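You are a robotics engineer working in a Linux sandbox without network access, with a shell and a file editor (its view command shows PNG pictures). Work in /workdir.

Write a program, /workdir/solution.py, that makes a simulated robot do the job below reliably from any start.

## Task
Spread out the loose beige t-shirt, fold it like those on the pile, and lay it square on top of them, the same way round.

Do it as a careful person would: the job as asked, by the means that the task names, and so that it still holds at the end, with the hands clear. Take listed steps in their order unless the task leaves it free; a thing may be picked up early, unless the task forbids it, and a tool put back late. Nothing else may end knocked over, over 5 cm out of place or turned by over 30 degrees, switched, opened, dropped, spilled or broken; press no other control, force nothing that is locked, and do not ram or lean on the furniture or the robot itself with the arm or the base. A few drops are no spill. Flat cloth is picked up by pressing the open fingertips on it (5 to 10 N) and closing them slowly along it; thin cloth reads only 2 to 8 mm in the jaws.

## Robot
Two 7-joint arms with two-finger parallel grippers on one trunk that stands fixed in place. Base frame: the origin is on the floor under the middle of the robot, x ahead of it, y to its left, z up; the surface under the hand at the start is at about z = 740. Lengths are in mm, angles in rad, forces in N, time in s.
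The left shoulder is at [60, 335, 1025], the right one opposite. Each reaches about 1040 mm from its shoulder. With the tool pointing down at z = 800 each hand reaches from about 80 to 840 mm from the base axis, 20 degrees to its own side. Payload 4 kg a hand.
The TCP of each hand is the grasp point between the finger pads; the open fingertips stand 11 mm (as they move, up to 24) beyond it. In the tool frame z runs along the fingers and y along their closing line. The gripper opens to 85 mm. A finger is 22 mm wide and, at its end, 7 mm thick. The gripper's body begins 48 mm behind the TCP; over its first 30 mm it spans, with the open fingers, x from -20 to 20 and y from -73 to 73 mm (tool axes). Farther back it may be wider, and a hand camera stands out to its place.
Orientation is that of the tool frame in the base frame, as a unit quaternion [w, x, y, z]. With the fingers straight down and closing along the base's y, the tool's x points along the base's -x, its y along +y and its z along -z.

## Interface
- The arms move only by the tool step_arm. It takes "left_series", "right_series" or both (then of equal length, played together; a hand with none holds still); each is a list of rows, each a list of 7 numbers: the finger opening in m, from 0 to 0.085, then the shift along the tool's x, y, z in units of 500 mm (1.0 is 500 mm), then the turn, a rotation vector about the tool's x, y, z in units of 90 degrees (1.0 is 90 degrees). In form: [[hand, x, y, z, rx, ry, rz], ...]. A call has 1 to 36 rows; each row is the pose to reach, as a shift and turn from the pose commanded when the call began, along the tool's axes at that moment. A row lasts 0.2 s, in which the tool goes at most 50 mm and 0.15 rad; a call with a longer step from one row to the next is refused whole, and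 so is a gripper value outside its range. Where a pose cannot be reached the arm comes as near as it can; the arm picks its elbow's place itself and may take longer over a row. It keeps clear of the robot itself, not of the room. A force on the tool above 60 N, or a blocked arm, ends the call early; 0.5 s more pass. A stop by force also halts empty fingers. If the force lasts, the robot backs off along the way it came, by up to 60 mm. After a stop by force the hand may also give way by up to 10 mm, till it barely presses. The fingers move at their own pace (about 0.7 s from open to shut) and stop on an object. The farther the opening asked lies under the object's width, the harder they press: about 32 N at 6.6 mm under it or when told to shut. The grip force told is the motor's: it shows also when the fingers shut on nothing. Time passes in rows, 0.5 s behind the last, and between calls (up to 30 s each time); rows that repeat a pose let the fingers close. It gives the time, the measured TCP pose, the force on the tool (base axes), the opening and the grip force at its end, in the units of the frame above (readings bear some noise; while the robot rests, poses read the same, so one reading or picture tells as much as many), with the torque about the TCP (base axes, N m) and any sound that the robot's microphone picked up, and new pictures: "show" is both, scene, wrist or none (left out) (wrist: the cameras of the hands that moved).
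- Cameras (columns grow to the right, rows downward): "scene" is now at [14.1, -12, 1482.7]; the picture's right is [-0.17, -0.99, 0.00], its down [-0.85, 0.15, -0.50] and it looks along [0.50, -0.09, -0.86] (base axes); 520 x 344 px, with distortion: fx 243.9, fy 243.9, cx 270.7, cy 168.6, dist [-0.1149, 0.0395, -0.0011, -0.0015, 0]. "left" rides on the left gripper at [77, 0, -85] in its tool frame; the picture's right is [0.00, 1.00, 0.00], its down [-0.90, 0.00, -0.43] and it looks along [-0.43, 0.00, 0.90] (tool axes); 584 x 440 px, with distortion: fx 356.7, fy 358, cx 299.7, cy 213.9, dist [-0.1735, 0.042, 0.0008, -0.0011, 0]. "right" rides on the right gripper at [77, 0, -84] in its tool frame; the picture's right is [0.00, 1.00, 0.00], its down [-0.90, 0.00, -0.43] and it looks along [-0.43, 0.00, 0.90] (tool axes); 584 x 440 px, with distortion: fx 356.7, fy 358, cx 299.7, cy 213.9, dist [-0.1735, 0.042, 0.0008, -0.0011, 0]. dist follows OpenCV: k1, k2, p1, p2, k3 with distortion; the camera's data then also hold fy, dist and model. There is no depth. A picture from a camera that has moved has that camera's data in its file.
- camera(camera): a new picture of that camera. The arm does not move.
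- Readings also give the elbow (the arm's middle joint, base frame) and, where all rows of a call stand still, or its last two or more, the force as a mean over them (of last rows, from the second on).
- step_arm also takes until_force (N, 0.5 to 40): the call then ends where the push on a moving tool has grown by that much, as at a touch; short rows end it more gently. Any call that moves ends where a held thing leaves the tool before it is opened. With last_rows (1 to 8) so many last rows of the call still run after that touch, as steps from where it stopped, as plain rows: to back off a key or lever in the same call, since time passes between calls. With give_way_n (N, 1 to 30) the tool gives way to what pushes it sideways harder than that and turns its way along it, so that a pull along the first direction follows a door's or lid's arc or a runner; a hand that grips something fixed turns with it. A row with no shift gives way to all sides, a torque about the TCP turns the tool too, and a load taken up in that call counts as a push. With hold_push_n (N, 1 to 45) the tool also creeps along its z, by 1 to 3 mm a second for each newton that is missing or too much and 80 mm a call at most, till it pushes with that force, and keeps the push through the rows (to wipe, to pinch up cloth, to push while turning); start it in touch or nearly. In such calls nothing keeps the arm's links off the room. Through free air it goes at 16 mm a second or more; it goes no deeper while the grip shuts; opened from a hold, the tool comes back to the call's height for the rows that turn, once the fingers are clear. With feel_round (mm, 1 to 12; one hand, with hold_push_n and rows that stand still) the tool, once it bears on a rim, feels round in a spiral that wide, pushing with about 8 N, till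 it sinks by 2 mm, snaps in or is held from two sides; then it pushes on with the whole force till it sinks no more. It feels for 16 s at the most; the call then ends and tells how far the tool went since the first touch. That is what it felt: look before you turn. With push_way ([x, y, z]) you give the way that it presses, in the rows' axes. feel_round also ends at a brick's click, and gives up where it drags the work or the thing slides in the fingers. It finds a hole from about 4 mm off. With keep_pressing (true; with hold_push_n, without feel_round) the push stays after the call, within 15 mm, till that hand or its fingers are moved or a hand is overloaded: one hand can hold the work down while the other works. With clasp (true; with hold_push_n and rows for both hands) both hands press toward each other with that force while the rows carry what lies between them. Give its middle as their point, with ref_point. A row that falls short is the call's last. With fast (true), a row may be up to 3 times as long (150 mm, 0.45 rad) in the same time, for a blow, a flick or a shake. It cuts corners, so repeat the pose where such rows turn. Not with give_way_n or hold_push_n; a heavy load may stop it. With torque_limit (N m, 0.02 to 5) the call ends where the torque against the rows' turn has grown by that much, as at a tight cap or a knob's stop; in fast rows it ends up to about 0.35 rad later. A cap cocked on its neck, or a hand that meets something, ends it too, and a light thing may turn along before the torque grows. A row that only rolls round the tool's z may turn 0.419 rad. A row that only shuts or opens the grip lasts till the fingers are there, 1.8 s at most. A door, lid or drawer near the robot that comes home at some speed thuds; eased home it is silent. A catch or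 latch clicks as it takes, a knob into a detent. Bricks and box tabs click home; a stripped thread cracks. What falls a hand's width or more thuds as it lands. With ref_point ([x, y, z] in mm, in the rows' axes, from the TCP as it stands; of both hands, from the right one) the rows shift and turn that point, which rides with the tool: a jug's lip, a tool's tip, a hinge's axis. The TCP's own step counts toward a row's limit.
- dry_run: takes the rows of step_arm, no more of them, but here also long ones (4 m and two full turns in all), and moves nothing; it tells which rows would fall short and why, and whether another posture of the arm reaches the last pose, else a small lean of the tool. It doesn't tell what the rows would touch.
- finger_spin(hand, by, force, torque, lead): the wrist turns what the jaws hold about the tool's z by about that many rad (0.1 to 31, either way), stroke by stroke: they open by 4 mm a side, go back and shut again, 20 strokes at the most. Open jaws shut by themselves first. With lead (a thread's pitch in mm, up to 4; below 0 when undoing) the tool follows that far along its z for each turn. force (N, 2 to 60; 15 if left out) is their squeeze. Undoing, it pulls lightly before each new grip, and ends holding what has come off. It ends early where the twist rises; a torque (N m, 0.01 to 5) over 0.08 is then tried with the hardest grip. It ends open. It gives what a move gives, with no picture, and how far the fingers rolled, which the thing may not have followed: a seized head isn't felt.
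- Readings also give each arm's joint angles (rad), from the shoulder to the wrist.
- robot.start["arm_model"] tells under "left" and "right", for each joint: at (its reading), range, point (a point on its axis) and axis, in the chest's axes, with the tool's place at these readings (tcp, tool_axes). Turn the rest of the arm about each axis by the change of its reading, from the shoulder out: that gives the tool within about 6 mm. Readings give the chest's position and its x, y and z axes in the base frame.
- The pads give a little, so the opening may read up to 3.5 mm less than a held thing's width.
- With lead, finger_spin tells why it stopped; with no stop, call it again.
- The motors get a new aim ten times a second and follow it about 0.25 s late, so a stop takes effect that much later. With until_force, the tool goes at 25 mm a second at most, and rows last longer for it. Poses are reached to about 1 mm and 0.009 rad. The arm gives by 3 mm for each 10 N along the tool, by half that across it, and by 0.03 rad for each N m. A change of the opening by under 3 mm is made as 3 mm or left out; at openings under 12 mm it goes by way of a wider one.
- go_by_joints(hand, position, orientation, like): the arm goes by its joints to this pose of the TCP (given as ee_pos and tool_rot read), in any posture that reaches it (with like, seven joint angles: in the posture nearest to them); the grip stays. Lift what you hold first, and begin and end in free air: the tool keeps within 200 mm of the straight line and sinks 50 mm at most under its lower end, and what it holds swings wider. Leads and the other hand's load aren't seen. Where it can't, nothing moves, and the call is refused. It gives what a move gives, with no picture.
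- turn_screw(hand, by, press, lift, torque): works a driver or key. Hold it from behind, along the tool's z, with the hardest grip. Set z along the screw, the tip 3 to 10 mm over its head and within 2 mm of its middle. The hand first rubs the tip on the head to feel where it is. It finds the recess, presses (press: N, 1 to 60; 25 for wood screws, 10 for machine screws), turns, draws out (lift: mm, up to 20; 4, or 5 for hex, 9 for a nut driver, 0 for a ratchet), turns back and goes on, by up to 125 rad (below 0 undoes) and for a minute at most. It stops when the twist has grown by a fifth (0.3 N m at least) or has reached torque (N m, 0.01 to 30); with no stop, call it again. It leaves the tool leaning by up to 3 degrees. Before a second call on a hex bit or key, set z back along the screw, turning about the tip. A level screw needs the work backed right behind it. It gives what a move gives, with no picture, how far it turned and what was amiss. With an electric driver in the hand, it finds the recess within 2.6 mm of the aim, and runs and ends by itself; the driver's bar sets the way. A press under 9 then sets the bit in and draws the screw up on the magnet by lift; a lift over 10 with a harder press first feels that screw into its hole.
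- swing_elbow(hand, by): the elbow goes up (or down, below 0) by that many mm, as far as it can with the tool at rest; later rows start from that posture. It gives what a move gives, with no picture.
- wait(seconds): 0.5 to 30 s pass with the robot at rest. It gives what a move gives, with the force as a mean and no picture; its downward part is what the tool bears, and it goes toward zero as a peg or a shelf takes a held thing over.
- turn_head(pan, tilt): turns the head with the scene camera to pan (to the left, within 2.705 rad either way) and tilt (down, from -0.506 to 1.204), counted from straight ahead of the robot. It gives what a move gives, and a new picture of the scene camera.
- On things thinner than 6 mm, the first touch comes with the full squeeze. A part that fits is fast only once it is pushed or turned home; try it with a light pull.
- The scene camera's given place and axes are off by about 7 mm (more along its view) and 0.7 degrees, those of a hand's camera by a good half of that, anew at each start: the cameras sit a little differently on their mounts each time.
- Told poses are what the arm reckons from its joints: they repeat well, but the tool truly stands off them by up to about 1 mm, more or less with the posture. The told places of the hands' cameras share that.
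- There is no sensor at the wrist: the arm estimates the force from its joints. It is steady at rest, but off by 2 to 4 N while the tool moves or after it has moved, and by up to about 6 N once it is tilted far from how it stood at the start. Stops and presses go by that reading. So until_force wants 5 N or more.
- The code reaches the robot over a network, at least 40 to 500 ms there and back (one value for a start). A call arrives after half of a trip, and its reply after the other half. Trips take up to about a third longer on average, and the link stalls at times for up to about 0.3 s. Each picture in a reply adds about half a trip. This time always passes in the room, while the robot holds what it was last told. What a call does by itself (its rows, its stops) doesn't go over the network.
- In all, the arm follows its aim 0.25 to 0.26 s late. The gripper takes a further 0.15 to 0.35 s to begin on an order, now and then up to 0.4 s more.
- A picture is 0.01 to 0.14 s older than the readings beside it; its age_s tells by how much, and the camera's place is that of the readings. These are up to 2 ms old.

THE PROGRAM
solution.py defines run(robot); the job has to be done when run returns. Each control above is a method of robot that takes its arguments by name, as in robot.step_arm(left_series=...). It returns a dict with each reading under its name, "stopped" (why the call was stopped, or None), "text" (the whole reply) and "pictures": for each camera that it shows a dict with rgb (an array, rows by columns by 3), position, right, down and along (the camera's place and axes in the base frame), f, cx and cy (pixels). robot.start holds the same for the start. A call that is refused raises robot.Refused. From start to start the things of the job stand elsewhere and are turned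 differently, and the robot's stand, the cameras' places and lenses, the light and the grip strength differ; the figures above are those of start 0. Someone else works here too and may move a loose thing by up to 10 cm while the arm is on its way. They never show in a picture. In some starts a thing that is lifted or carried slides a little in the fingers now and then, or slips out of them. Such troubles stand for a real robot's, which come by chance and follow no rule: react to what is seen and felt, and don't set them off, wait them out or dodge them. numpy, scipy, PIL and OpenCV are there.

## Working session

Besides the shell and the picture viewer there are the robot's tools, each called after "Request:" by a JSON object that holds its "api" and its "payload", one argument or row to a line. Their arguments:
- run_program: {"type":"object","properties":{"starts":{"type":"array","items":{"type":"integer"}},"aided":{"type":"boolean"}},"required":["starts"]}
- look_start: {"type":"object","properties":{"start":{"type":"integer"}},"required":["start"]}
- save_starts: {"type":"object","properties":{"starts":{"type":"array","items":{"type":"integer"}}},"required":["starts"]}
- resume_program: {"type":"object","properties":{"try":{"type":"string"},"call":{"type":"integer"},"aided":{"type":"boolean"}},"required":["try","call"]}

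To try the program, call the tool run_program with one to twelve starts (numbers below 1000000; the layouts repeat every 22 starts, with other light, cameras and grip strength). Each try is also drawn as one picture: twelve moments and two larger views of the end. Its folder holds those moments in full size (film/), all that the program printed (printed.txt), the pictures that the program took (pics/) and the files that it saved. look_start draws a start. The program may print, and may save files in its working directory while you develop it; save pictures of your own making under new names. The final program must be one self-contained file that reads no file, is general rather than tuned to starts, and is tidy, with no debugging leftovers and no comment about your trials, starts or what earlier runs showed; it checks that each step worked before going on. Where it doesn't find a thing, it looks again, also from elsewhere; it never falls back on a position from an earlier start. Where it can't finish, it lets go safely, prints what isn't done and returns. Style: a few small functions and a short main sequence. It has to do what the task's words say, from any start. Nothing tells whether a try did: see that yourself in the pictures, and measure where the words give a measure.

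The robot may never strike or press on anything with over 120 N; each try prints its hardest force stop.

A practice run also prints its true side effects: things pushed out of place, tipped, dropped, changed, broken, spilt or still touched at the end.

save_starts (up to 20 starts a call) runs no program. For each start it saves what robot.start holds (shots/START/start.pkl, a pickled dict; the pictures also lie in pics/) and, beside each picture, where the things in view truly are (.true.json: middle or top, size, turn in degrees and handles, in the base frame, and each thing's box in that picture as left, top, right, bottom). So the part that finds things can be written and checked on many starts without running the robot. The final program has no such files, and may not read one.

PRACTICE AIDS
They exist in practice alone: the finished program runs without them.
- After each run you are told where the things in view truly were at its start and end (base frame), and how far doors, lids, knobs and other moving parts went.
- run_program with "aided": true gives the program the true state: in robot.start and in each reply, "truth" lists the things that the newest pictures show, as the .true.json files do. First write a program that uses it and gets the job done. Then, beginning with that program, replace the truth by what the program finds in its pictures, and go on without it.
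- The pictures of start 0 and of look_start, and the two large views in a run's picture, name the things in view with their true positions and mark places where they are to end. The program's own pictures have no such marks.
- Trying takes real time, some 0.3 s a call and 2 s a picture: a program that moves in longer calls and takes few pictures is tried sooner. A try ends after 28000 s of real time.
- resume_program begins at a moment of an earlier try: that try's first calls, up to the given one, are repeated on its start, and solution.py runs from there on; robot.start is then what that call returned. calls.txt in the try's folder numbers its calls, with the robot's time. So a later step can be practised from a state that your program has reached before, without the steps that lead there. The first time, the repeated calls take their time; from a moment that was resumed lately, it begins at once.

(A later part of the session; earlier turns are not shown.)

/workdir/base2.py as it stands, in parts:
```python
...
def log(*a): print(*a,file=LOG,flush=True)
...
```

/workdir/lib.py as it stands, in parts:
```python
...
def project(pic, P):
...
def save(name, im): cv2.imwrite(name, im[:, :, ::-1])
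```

View /workdir/pics/a.png

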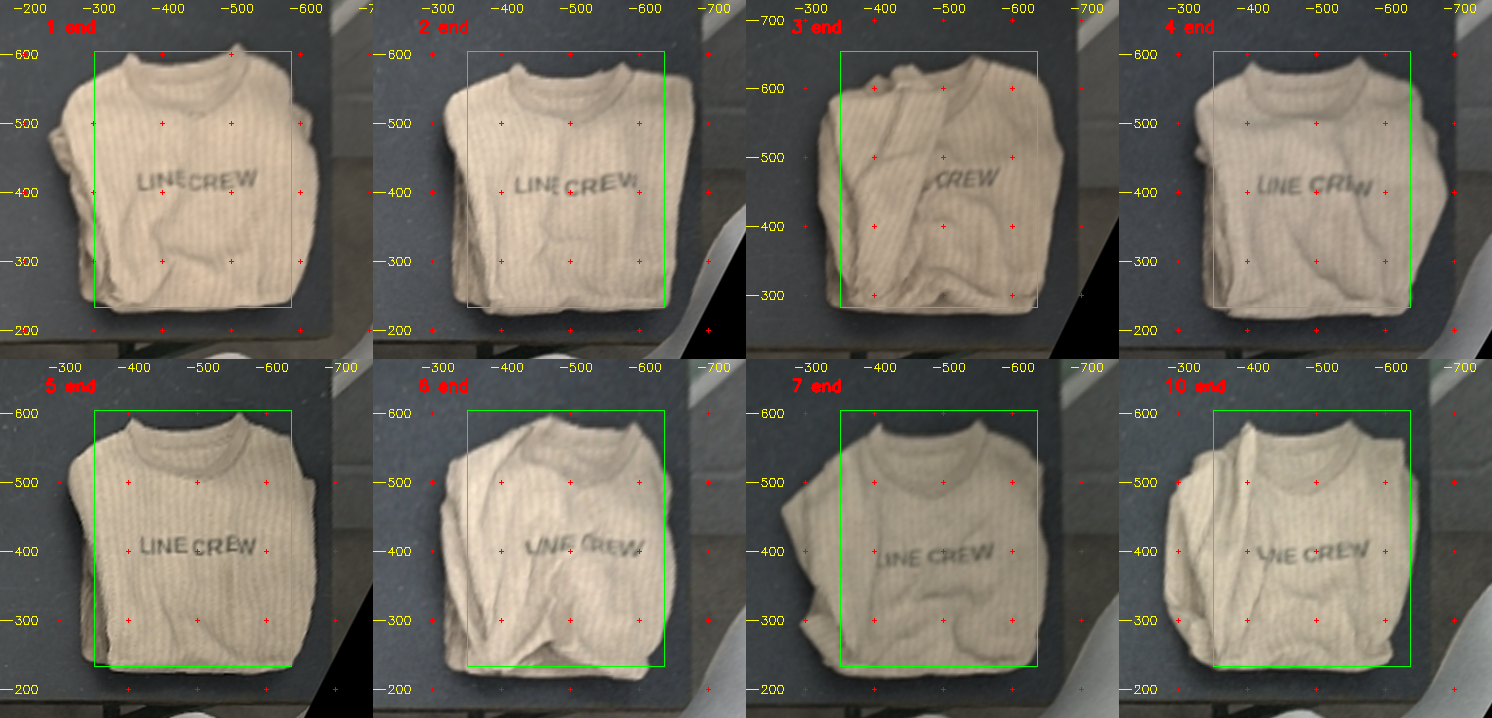

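View /workdir/pics/s.png

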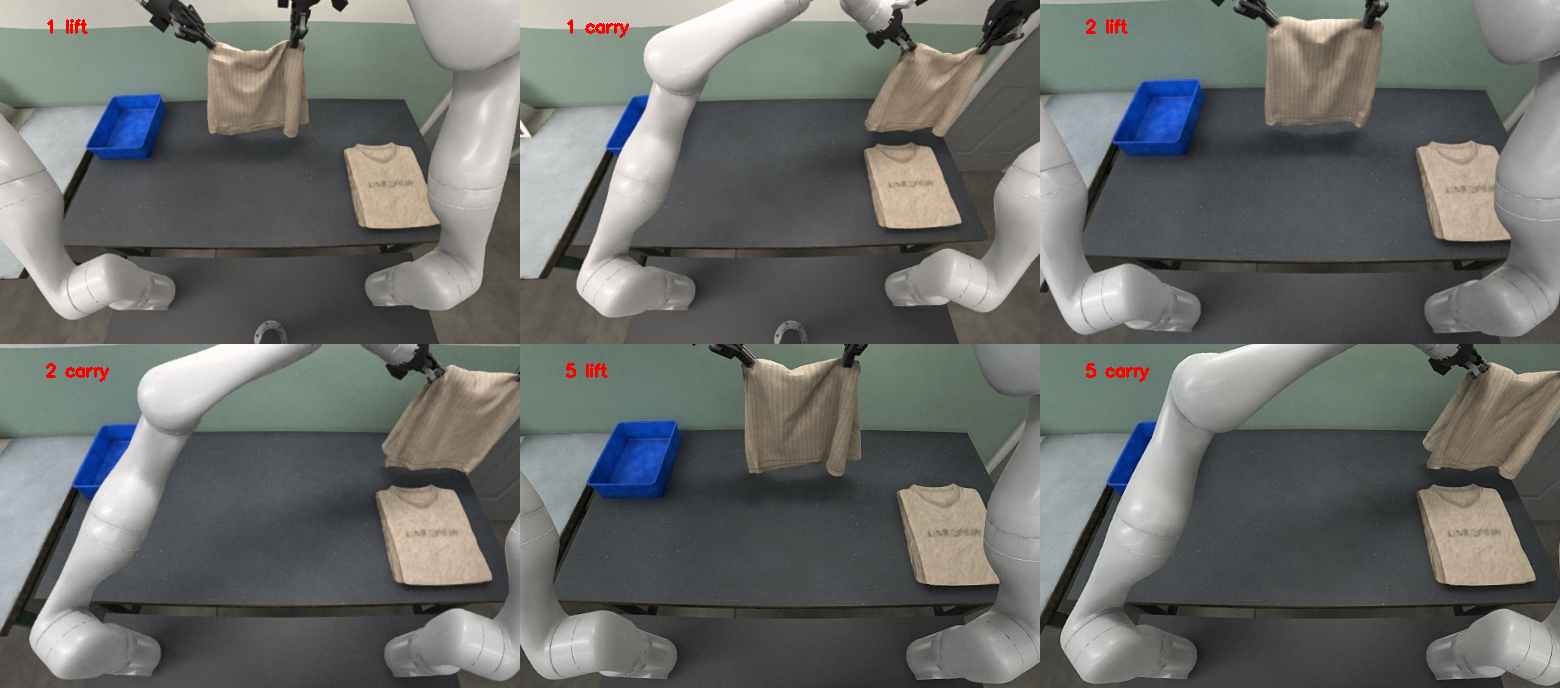

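```bash
cd /workdir && python tg.py 16 look:left:0,peel:left:0 raw 1.55 4 1,2,7,8 && grep -h "pinch\|peel" runs/016_start8/log.txt runs/016_start7/log.txt| cut -c1-150 | head -14;  grep -h -B2 "stopped" runs/016_start9/log.txt runs/016_start0/log.txt | cut -c1-150; grep -h -B6 "stopped" runs/016_start0/log.txt | cut -c1-150 | head -4
```

```text
[13] pinch t=44.1 real=90 l:[562, 481, 1116] F[-1, -1, 1] g40.5 j0.1 r:[595, -163, 771] F[-1, 0, 5] g3.5 j-0.8 
[21] pinch t=66.8 real=86 l:[499, 241, 766] F[-1, 2, 8] g3.2 j-2.3 r:[862, -70, 768] F[0, 3, 7] g4.3 j0.0 
[28] pinch t=81.8 real=33 l:[529, 285, 766] F[-2, -1, 8] g2.4 j-2.1 r:[753, -62, 852] F[0, 1, 1] g4.3 j-0.2 
[29] peel t=84.1 real=33 l:[495, 265, 824] F[-2, -2, 0] g2.4 j-2.2 r:[687, -111, 922] F[1, 1, 1] g4.3 j-0.2 
[13] pinch t=43.3 real=92 l:[559, 481, 1116] F[0, 0, 0] g40.0 j0.2 r:[595, -160, 771] F[-2, 0, 4] g4.0 j-0.8 
[22] pinch t=65.7 real=92 l:[500, 246, 766] F[0, 0, 8] g3.5 j-2.2 r:[862, -67, 768] F[-2, 2, 8] g3.5 j-0.0 
[29] pinch t=79.0 real=29 l:[502, 289, 766] F[-1, 0, 8] g4.0 j-2.0 r:[721, -72, 853] F[-2, 1, -1] g3.5 j-0.4 
[30] peel t=80.6 real=23 l:[474, 269, 826] F[0, 0, -1] g4.0 j-2.1 r:[664, -118, 921] F[-2, 0, 1] g3.5 j-0.3 
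[46] pinch t=125.3 real=73 l:[793, 120, 768] F[-1, 3, 8] g4.0 j-0.4 r:[220, 101, 767] F[-1, 1, 7] g5.9 j-1.8 
[57] pinch t=162.7 real=80 l:[229, -172, 766] F[0, 0, 7] g4.0 j-1.4 r:[801, -146, 767] F[-4, 1, 6] g3.5 j-1.0 
[67] pinch t=191.4 real=43 l:[488, 96, 768] F[-1, 2, 7] g3.3 j2.1 r:[494, -127, 815] F[-1, 1, 0] g50.4 j-2.2 
[70] pinch t=200.5 real=65 l:[488, 96, 768] F[-1, 2, 7] g3.3 j2.1 r:[499, -124, 768] F[0, -1, 9] g5.9 j-2.2 
[52] press t=135.2 real=22 l:[229, -67, 762] F[1, -1, 5] g50.5 j-1.5 r:[799, -48, 765] F[-4, -1, 4] g50.8 j-1.1 
[53] pinch t=140.8 real=88 l:[228, -68, 765] F[0, -2, 7] g0.0 j-1.5 r:[801, -46, 768] F[-2, 3, 7] g5.7 j-1.1 
[54] fold t=141.9 real=21 l:[228, -51, 790] F[0, -3, 1] g0.0 j-1.5 r:[799, -19, 809] F[-2, 0, 0] g4.9 j-1.1 stopped in row 3 (left hand): the held thi
--
[64] press t=188.4 real=35 l:[534, 1, 765] F[-2, 3, 8] g0.0 j1.6 r:[547, -221, 764] F[0, -1, 7] g50.0 j-2.2 
[65] pinch t=190.9 real=41 l:[534, 1, 765] F[-2, 3, 8] g0.0 j1.6 r:[548, -220, 768] F[2, 0, 6] g5.9 j-2.2 
[66] lift t=192.2 real=26 l:[565, 1, 833] F[0, 0, 0] g0.0 j1.5 r:[568, -221, 832] F[-1, 0, -3] g5.9 j-2.1 stopped in row 3 (left hand): the held thing
[60] down t=179.9 real=21 l:[535, 2, 771] F[0, 1, 1] g50.3 j1.6 r:[545, -221, 815] F[0, -2, -2] g50.7 j-2.2 
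[61] press t=181.5 real=18 l:[535, 2, 764] F[0, 1, 1] g50.3 j1.6 r:[545, -221, 815] F[1, -2, -2] g50.7 j-2.2 
[62] pinch t=184.2 real=30 l:[534, 1, 765] F[-2, 3, 8] g0.0 j1.6 r:[545, -221, 815] F[0, -2, -2] g50.7 j-2.2 
[63] down t=185.9 real=21 l:[534, 1, 765] F[-2, 3, 8] g0.0 j1.6 r:[546, -221, 771] F[2, -1, -1] g50.7 j-2.2 
```

View /workdir/pics/s.png

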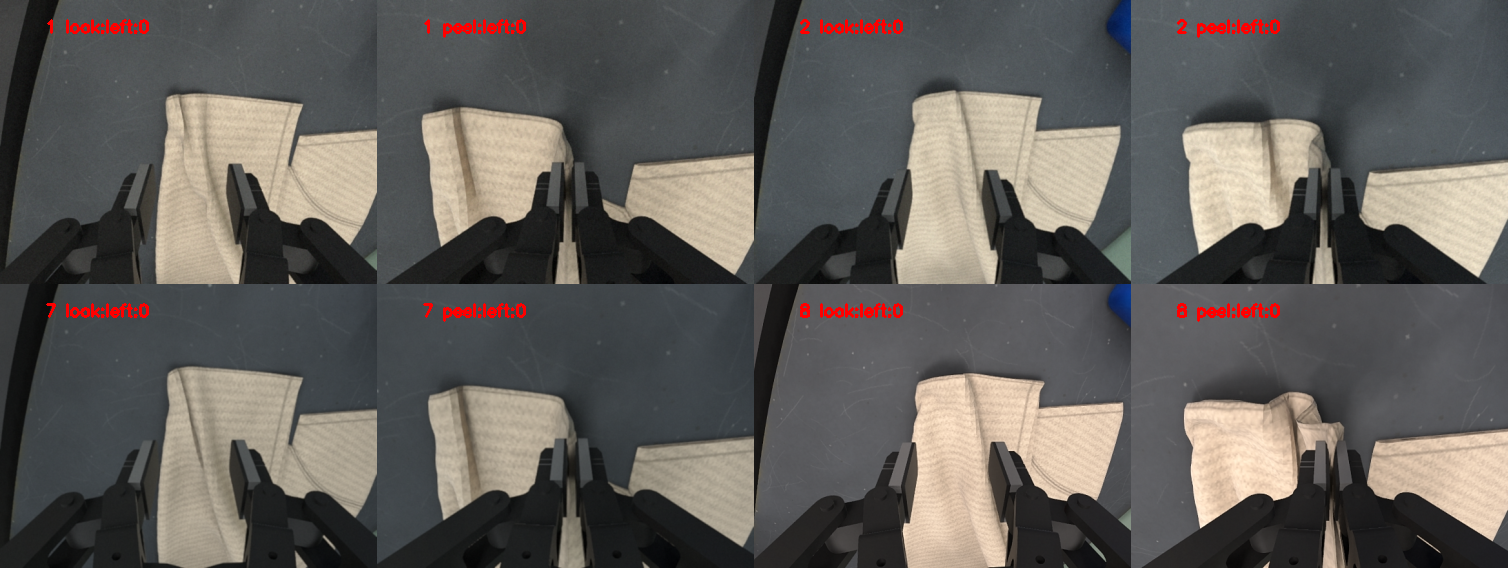

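```bash
cd /workdir && cat > v3.py <<'EOF'
from lib import *
import glob
for k in range(12):
    L=[l for l in pickle.load(open(f'runs/016_start{k}/log.pkl','rb')) if l['pictures']]
    l=[l for l in L if l['tag']=='dragged'][0]; pic=l['pictures']['scene']; t=[t for t in l['truth'] if 'neck' in t][0]; n=np.array(t['neck']); xe=n[0]-632
    def col(p,pic=pic):
        u,v=project(pic,p); return pic['rgb'][int(v)-1:int(v)+2,int(u)-1:int(u)+2].reshape(-1,3).mean(0)
    s=col(n+[-200,100,0]); f=lambda c:f"{c.mean():4.0f} {np.log(c[0]/c[1])-np.log(s[0]/s[1]):+.2f} {np.log(c[2]/c[1])-np.log(s[2]/s[1]):+.2f}"
    print(k,s.round(),'| table',f(col([xe+100,n[1],740])),'| far',f(col([xe+670,n[1]+300,740])),'| wall',f(col([xe+740,n[1],740])),'| floor',f(col([xe-20,n[1],740])),'| plate',f(col([100,0,740])),'| arm',f(col([60,330,900])))
EOF
python v3.py; python tg.py 16 spread -100,780,-800,650 1.9 2 0,3
```

```text
0 [192. 184. 154.] | table   77 -0.12 +0.17 | far   56 -0.17 +0.16 | wall  116 -0.21 +0.01 | floor   50 -0.08 +0.01 | plate   67 -0.08 +0.13 | arm  106 -0.09 +0.11
1 [226. 205. 178.] | table   91 -0.12 +0.16 | far   68 -0.14 +0.16 | wall  119 -0.22 +0.00 | floor   52 -0.03 +0.03 | plate   83 -0.09 +0.13 | arm  127 -0.08 +0.10
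2 [226. 207. 184.] | table   94 -0.12 +0.16 | far   65 -0.14 +0.19 | wall  122 -0.23 +0.01 | floor   83 -0.08 +0.12 | plate   86 -0.09 +0.13 | arm  129 -0.09 +0.11
3 [187. 169. 145.] | table   71 -0.13 +0.17 | far   55 -0.16 +0.17 | wall  110 -0.22 +0.02 | floor   51 -0.03 +0.02 | plate   62 -0.09 +0.13 | arm  105 -0.08 +0.10
4 [189. 176. 159.] | table   76 -0.13 +0.17 | far   56 -0.14 +0.18 | wall  121 -0.21 +0.02 | floor   47 -0.05 +0.01 | plate   68 -0.07 +0.14 | arm  107 -0.08 +0.12
5 [202. 187. 163.] | table   80 -0.12 +0.16 | far   59 -0.15 +0.17 | wall  105 -0.22 +0.01 | floor   72 -0.07 +0.10 | plate   73 -0.07 +0.12 | arm  108 -0.07 +0.10
6 [233. 216. 195.] | table   97 -0.13 +0.16 | far   70 -0.16 +0.15 | wall  141 -0.22 +0.02 | floor   50 -0.05 +0.02 | plate   89 -0.09 +0.13 | arm  139 -0.08 +0.11
7 [171. 160. 139.] | table   72 -0.13 +0.17 | far   63 -0.21 +0.07 | wall  114 -0.22 +0.01 | floor   44 -0.04 +0.01 | plate   64 -0.08 +0.14 | arm  104 -0.10 +0.11
8 [233. 217. 191.] | table   97 -0.12 +0.16 | far   67 -0.14 +0.16 | wall  144 -0.19 +0.02 | floor   78 -0.06 +0.10 | plate   88 -0.08 +0.13 | arm  137 -0.07 +0.12
9 [225. 212. 182.] | table   92 -0.10 +0.15 | far   70 -0.13 +0.16 | wall  115 -0.21 +0.01 | floor   83 -0.06 +0.10 | plate   88 -0.07 +0.12 | arm  128 -0.07 +0.09
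10 [215. 204. 179.] | table   88 -0.14 +0.14 | far   62 -0.18 +0.16 | wall  125 -0.22 +0.01 | floor   59 -0.04 +0.08 | plate   81 -0.09 +0.11 | arm  118 -0.08 +0.12
11 [190. 181. 159.] | table   78 -0.13 +0.14 | far   60 -0.17 +0.17 | wall   95 -0.20 +0.02 | floor   55 -0.06 +0.02 | plate   71 -0.08 +0.14 | arm  115 -0.08 +0.10
```

View /workdir/pics/s.png

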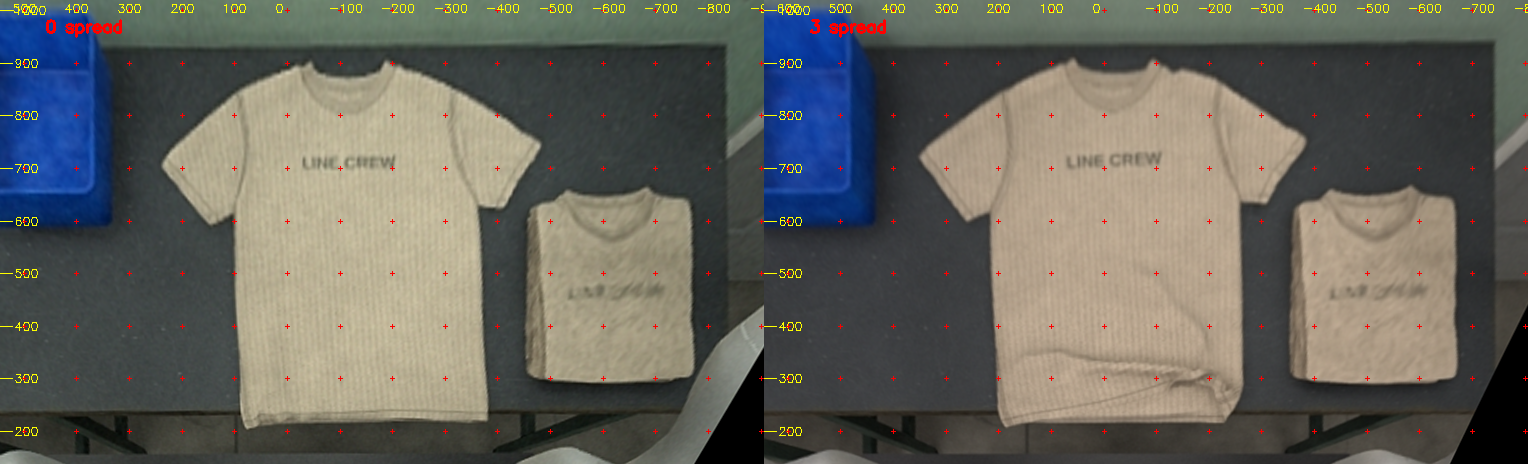

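```bash
cd /workdir && grep -h "truth spread" runs/016_start{0,1,2,5,7}/log.txt; cat > vis.py <<'EOF'
import cv2
import numpy as np
from scipy import ndimage
from scipy.optimize import least_squares
TABLE=743; CELL=2.0
XS=np.arange(100,1000,CELL); YS=np.arange(-900,700,CELL)
GRID=np.stack(np.meshgrid(XS,YS,indexing='ij'),-1)
def heading(a): return np.array([np.cos(np.radians(a)),np.sin(np.radians(a))])
def turn(a): return np.array([heading(a),heading(a+90)]).T
def top_view(picture,z=TABLE):
    ray=np.dstack([GRID,np.full(GRID.shape[:2],z)])-picture['position']
    depth=np.maximum(ray@picture['along'],1e-3); x,y=ray@picture['right']/depth,ray@picture['down']/depth
    k1,k2,p1,p2,k3=picture['dist']; r2=np.minimum(x*x+y*y,9); g=1+k1*r2+k2*r2**2+k3*r2**3
    u=picture['cx']+picture['f']*(x*g+2*p1*x*y+p2*(r2+2*x*x)); v=picture['cy']+picture['fy']*(y*g+p1*(r2+2*y*y)+2*p2*x*y)
    rows,cols=picture['rgb'].shape[:2]; seen=(r2<3)&(u>2)&(u<cols-3)&(v>2)&(v<rows-3)
    u,v=(np.where(seen,w,-9).astype(np.float32) for w in(u,v))
    rgb=cv2.GaussianBlur(picture['rgb'].astype(np.float32),(0,0),.6)
    return cv2.remap(rgb,u,v,cv2.INTER_LINEAR),seen
def cloth_in(rgb,seen):
    warm=rgb[...,0]-rgb[...,2]
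    beige=np.median(rgb[seen&(warm>=.75*np.percentile(warm[seen],98))],0)
    rel=rgb/beige; light=rel.mean(-1)
    tint=cv2.GaussianBlur(rel[...,0]-rel[...,2],(0,0),1)/np.maximum(light,.05)
    mask=seen&(light>.6)&(tint>-.11)
    return ndimage.binary_fill_holes(ndimage.binary_opening(mask,iterations=2)),light,tint
HALF=[(0,0),(2,45),(21,76),(0,96),(-42,205),(-152,372),(-287,288),(-268,243),(-675,242)]
PATTERN=np.array(HALF+[(x,-y) for x,y in HALF[:0:-1]],float)
def keep_side(poly,normal,offset):
    d=poly@normal-offset; out=[]
    for i in range(len(poly)):
        if (d[i-1]<0)!=(d[i]<0): out.append(poly[i-1]+(poly[i]-poly[i-1])*d[i-1]/(d[i-1]-d[i]))
        if d[i]<0: out.append(poly[i])
    return np.array(out).reshape(-1,2)
def mirror(p,crease):
    n=heading(crease[0]); return p-2*np.multiply.outer(np.dot(p,n)-crease[1],n)
EOF
cat > v4.py <<'EOF'
from vis import *
import pickle,lib
ims=[]
for k in (0,1,2,5,7,10):
    L=[l for l in pickle.load(open(f'runs/016_start{k}/log.pkl','rb')) if l['pictures']]
    l=[l for l in L if l['tag']=='spread'][0]; rgb,seen=top_view(l['pictures']['scene']); m,light,tint=cloth_in(rgb,seen)
    im=np.clip(rgb,0,255).astype(np.uint8).copy(); cs,_=cv2.findContours(m.astype(np.uint8),cv2.RETR_LIST,cv2.CHAIN_APPROX_NONE); cv2.drawContours(im,cs,-1,(255,0,0),1)
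    t=[t for t in l['truth'] if 'neck' in t][0]; C=np.array(t['own_corners'])[:,:2]; nk=np.array(t['neck'][:2]); d=nk-(C[0]+C[1])/2; th=np.degrees(np.arctan2(d[1],d[0]))
    P=(PATTERN@turn(th).T+nk-[XS[0],YS[0]])/CELL; cv2.polylines(im,[np.int32(P[:,::-1]*16)],True,(0,255,0),1,cv2.LINE_8,4)
    for c in C: cv2.circle(im,(int((c[1]-YS[0])/CELL),int((c[0]-XS[0])/CELL)),2,(0,0,255),-1)
    j=int((nk[1]-YS[0])/CELL); ims.append(im[:,j-260:j+230][::-1,::-1])
lib.save('pics/s.png',np.vstack([np.hstack(ims[:3]),np.hstack(ims[3:])]))
EOF
python v4.py
```

```text
   truth spread [[216, 72, 732], [223, -375, 743], [764, -462, 742], [732, 226, 741]] [879.0, -117.0, 742.0] 0.95 763.0
   truth spread [[171, 234, 727], [178, -203, 753], [714, -311, 744], [686, 378, 741]] [835.0, 32.0, 742.0] 0.95 761.0
   truth spread [[173, 187, 730], [175, -260, 751], [713, -362, 747], [689, 324, 741]] [837.0, -20.0, 742.0] 0.94 760.0
   truth spread [[171, 202, 728], [172, -252, 751], [713, -357, 743], [691, 334, 741]] [833.0, -14.0, 742.0] 0.96 760.0
   truth spread [[174, 193, 727], [189, -267, 754], [687, -324, 759], [692, 333, 741]] [842.0, -14.0, 742.0] 0.96 762.0
```

View /workdir/pics/s.png

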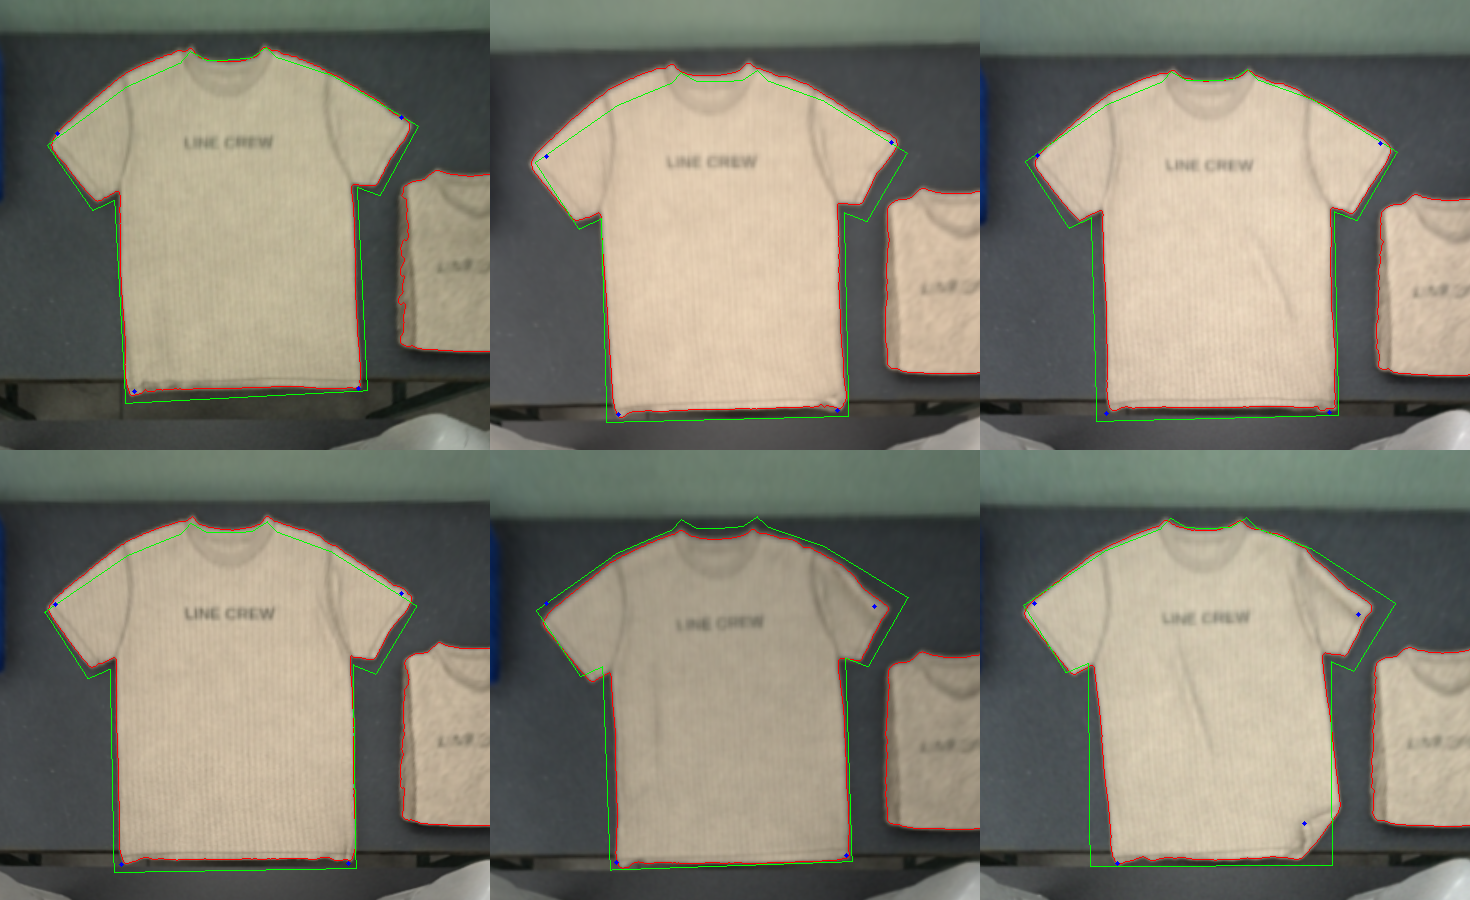

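```bash
cd /workdir && cat > v5.py <<'EOF'
from vis import *
import pickle,lib
# wrist error: extreme corner R and L against truth, in hover pictures
for k in range(12):
    L=[l for l in pickle.load(open(f'runs/016_start{k}/log.pkl','rb')) if l['pictures']]
    ov=[l for l in L if l['tag']=='over']; t=[t for t in [l for l in L if l['tag']=='sleeve'][0]['truth'] if 'neck' in t][0]; C=np.array(t['own_corners'])[:,:2]
    out=[]
    def corner(pic,c,d,r=50):
        rgb,seen=top_view(pic); m,_,_=cloth_in(rgb,seen); P=GRID[m&(np.linalg.norm(GRID-c,axis=-1)<r)]
        if not len(P): return None
        s=P@heading(d); return (P[s>s.max()-2.5].mean(0)-c).round(1)
    sc=[l for l in L if l['tag']=='sleeve'][0]['pictures']['scene']
    lk=[l for l in L if l['tag']=='look' and 'left' in l['pictures']]
    print(k,'R wrist',corner(ov[1]['pictures']['right'],C[1],-18),'scene',corner(sc,C[1],-18),'L2',corner(lk[0]['pictures']['left'],np.array([t for t in lk[0]['truth'] if 'neck' in t][0]['own_corners'][0][:2]),90,40) if lk else '')
EOF
python v5.py; python tg.py 16 over:left:0,over:right:1,over:right:0 raw 1.2 3 1,4
```

```text
0 R wrist [-7.3  8.3] scene [-3.1  3.9] L2 
1 R wrist [-9.3 12.3] scene [13.4 18.4] L2 [-0.8 -2.6]
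2 R wrist [-10.3  16.3] scene [-1. -2.] L2 [ 1.3 -5.4]
3 R wrist [-3.  8.] scene [1.4 4.6] L2 
4 R wrist [-10.   4.] scene [-3.6 -7.4] L2 [ 4.  -2.3]
5 R wrist [-11.  16.] scene [9.2 0.8] L2 [-2.7 -3.7]
6 R wrist [-11.8  14.8] scene [-7.6 16.6] L2 
7 R wrist [-11.   2.] scene [-24.6   6.6] L2 [-4.5  3.5]
8 R wrist [-12.  13.] scene [-8.7  7.3] L2 [1.2 4.4]
9 R wrist [-7.3  8.3] scene [ 9. -9.] L2 
10 R wrist [-13.3  13.3] scene [-4.7 15.7] L2 [-0.6 -0.3]
11 R wrist [-9. 11.] scene [31.4 -0.4] L2 [-0.8 -0.6]
```

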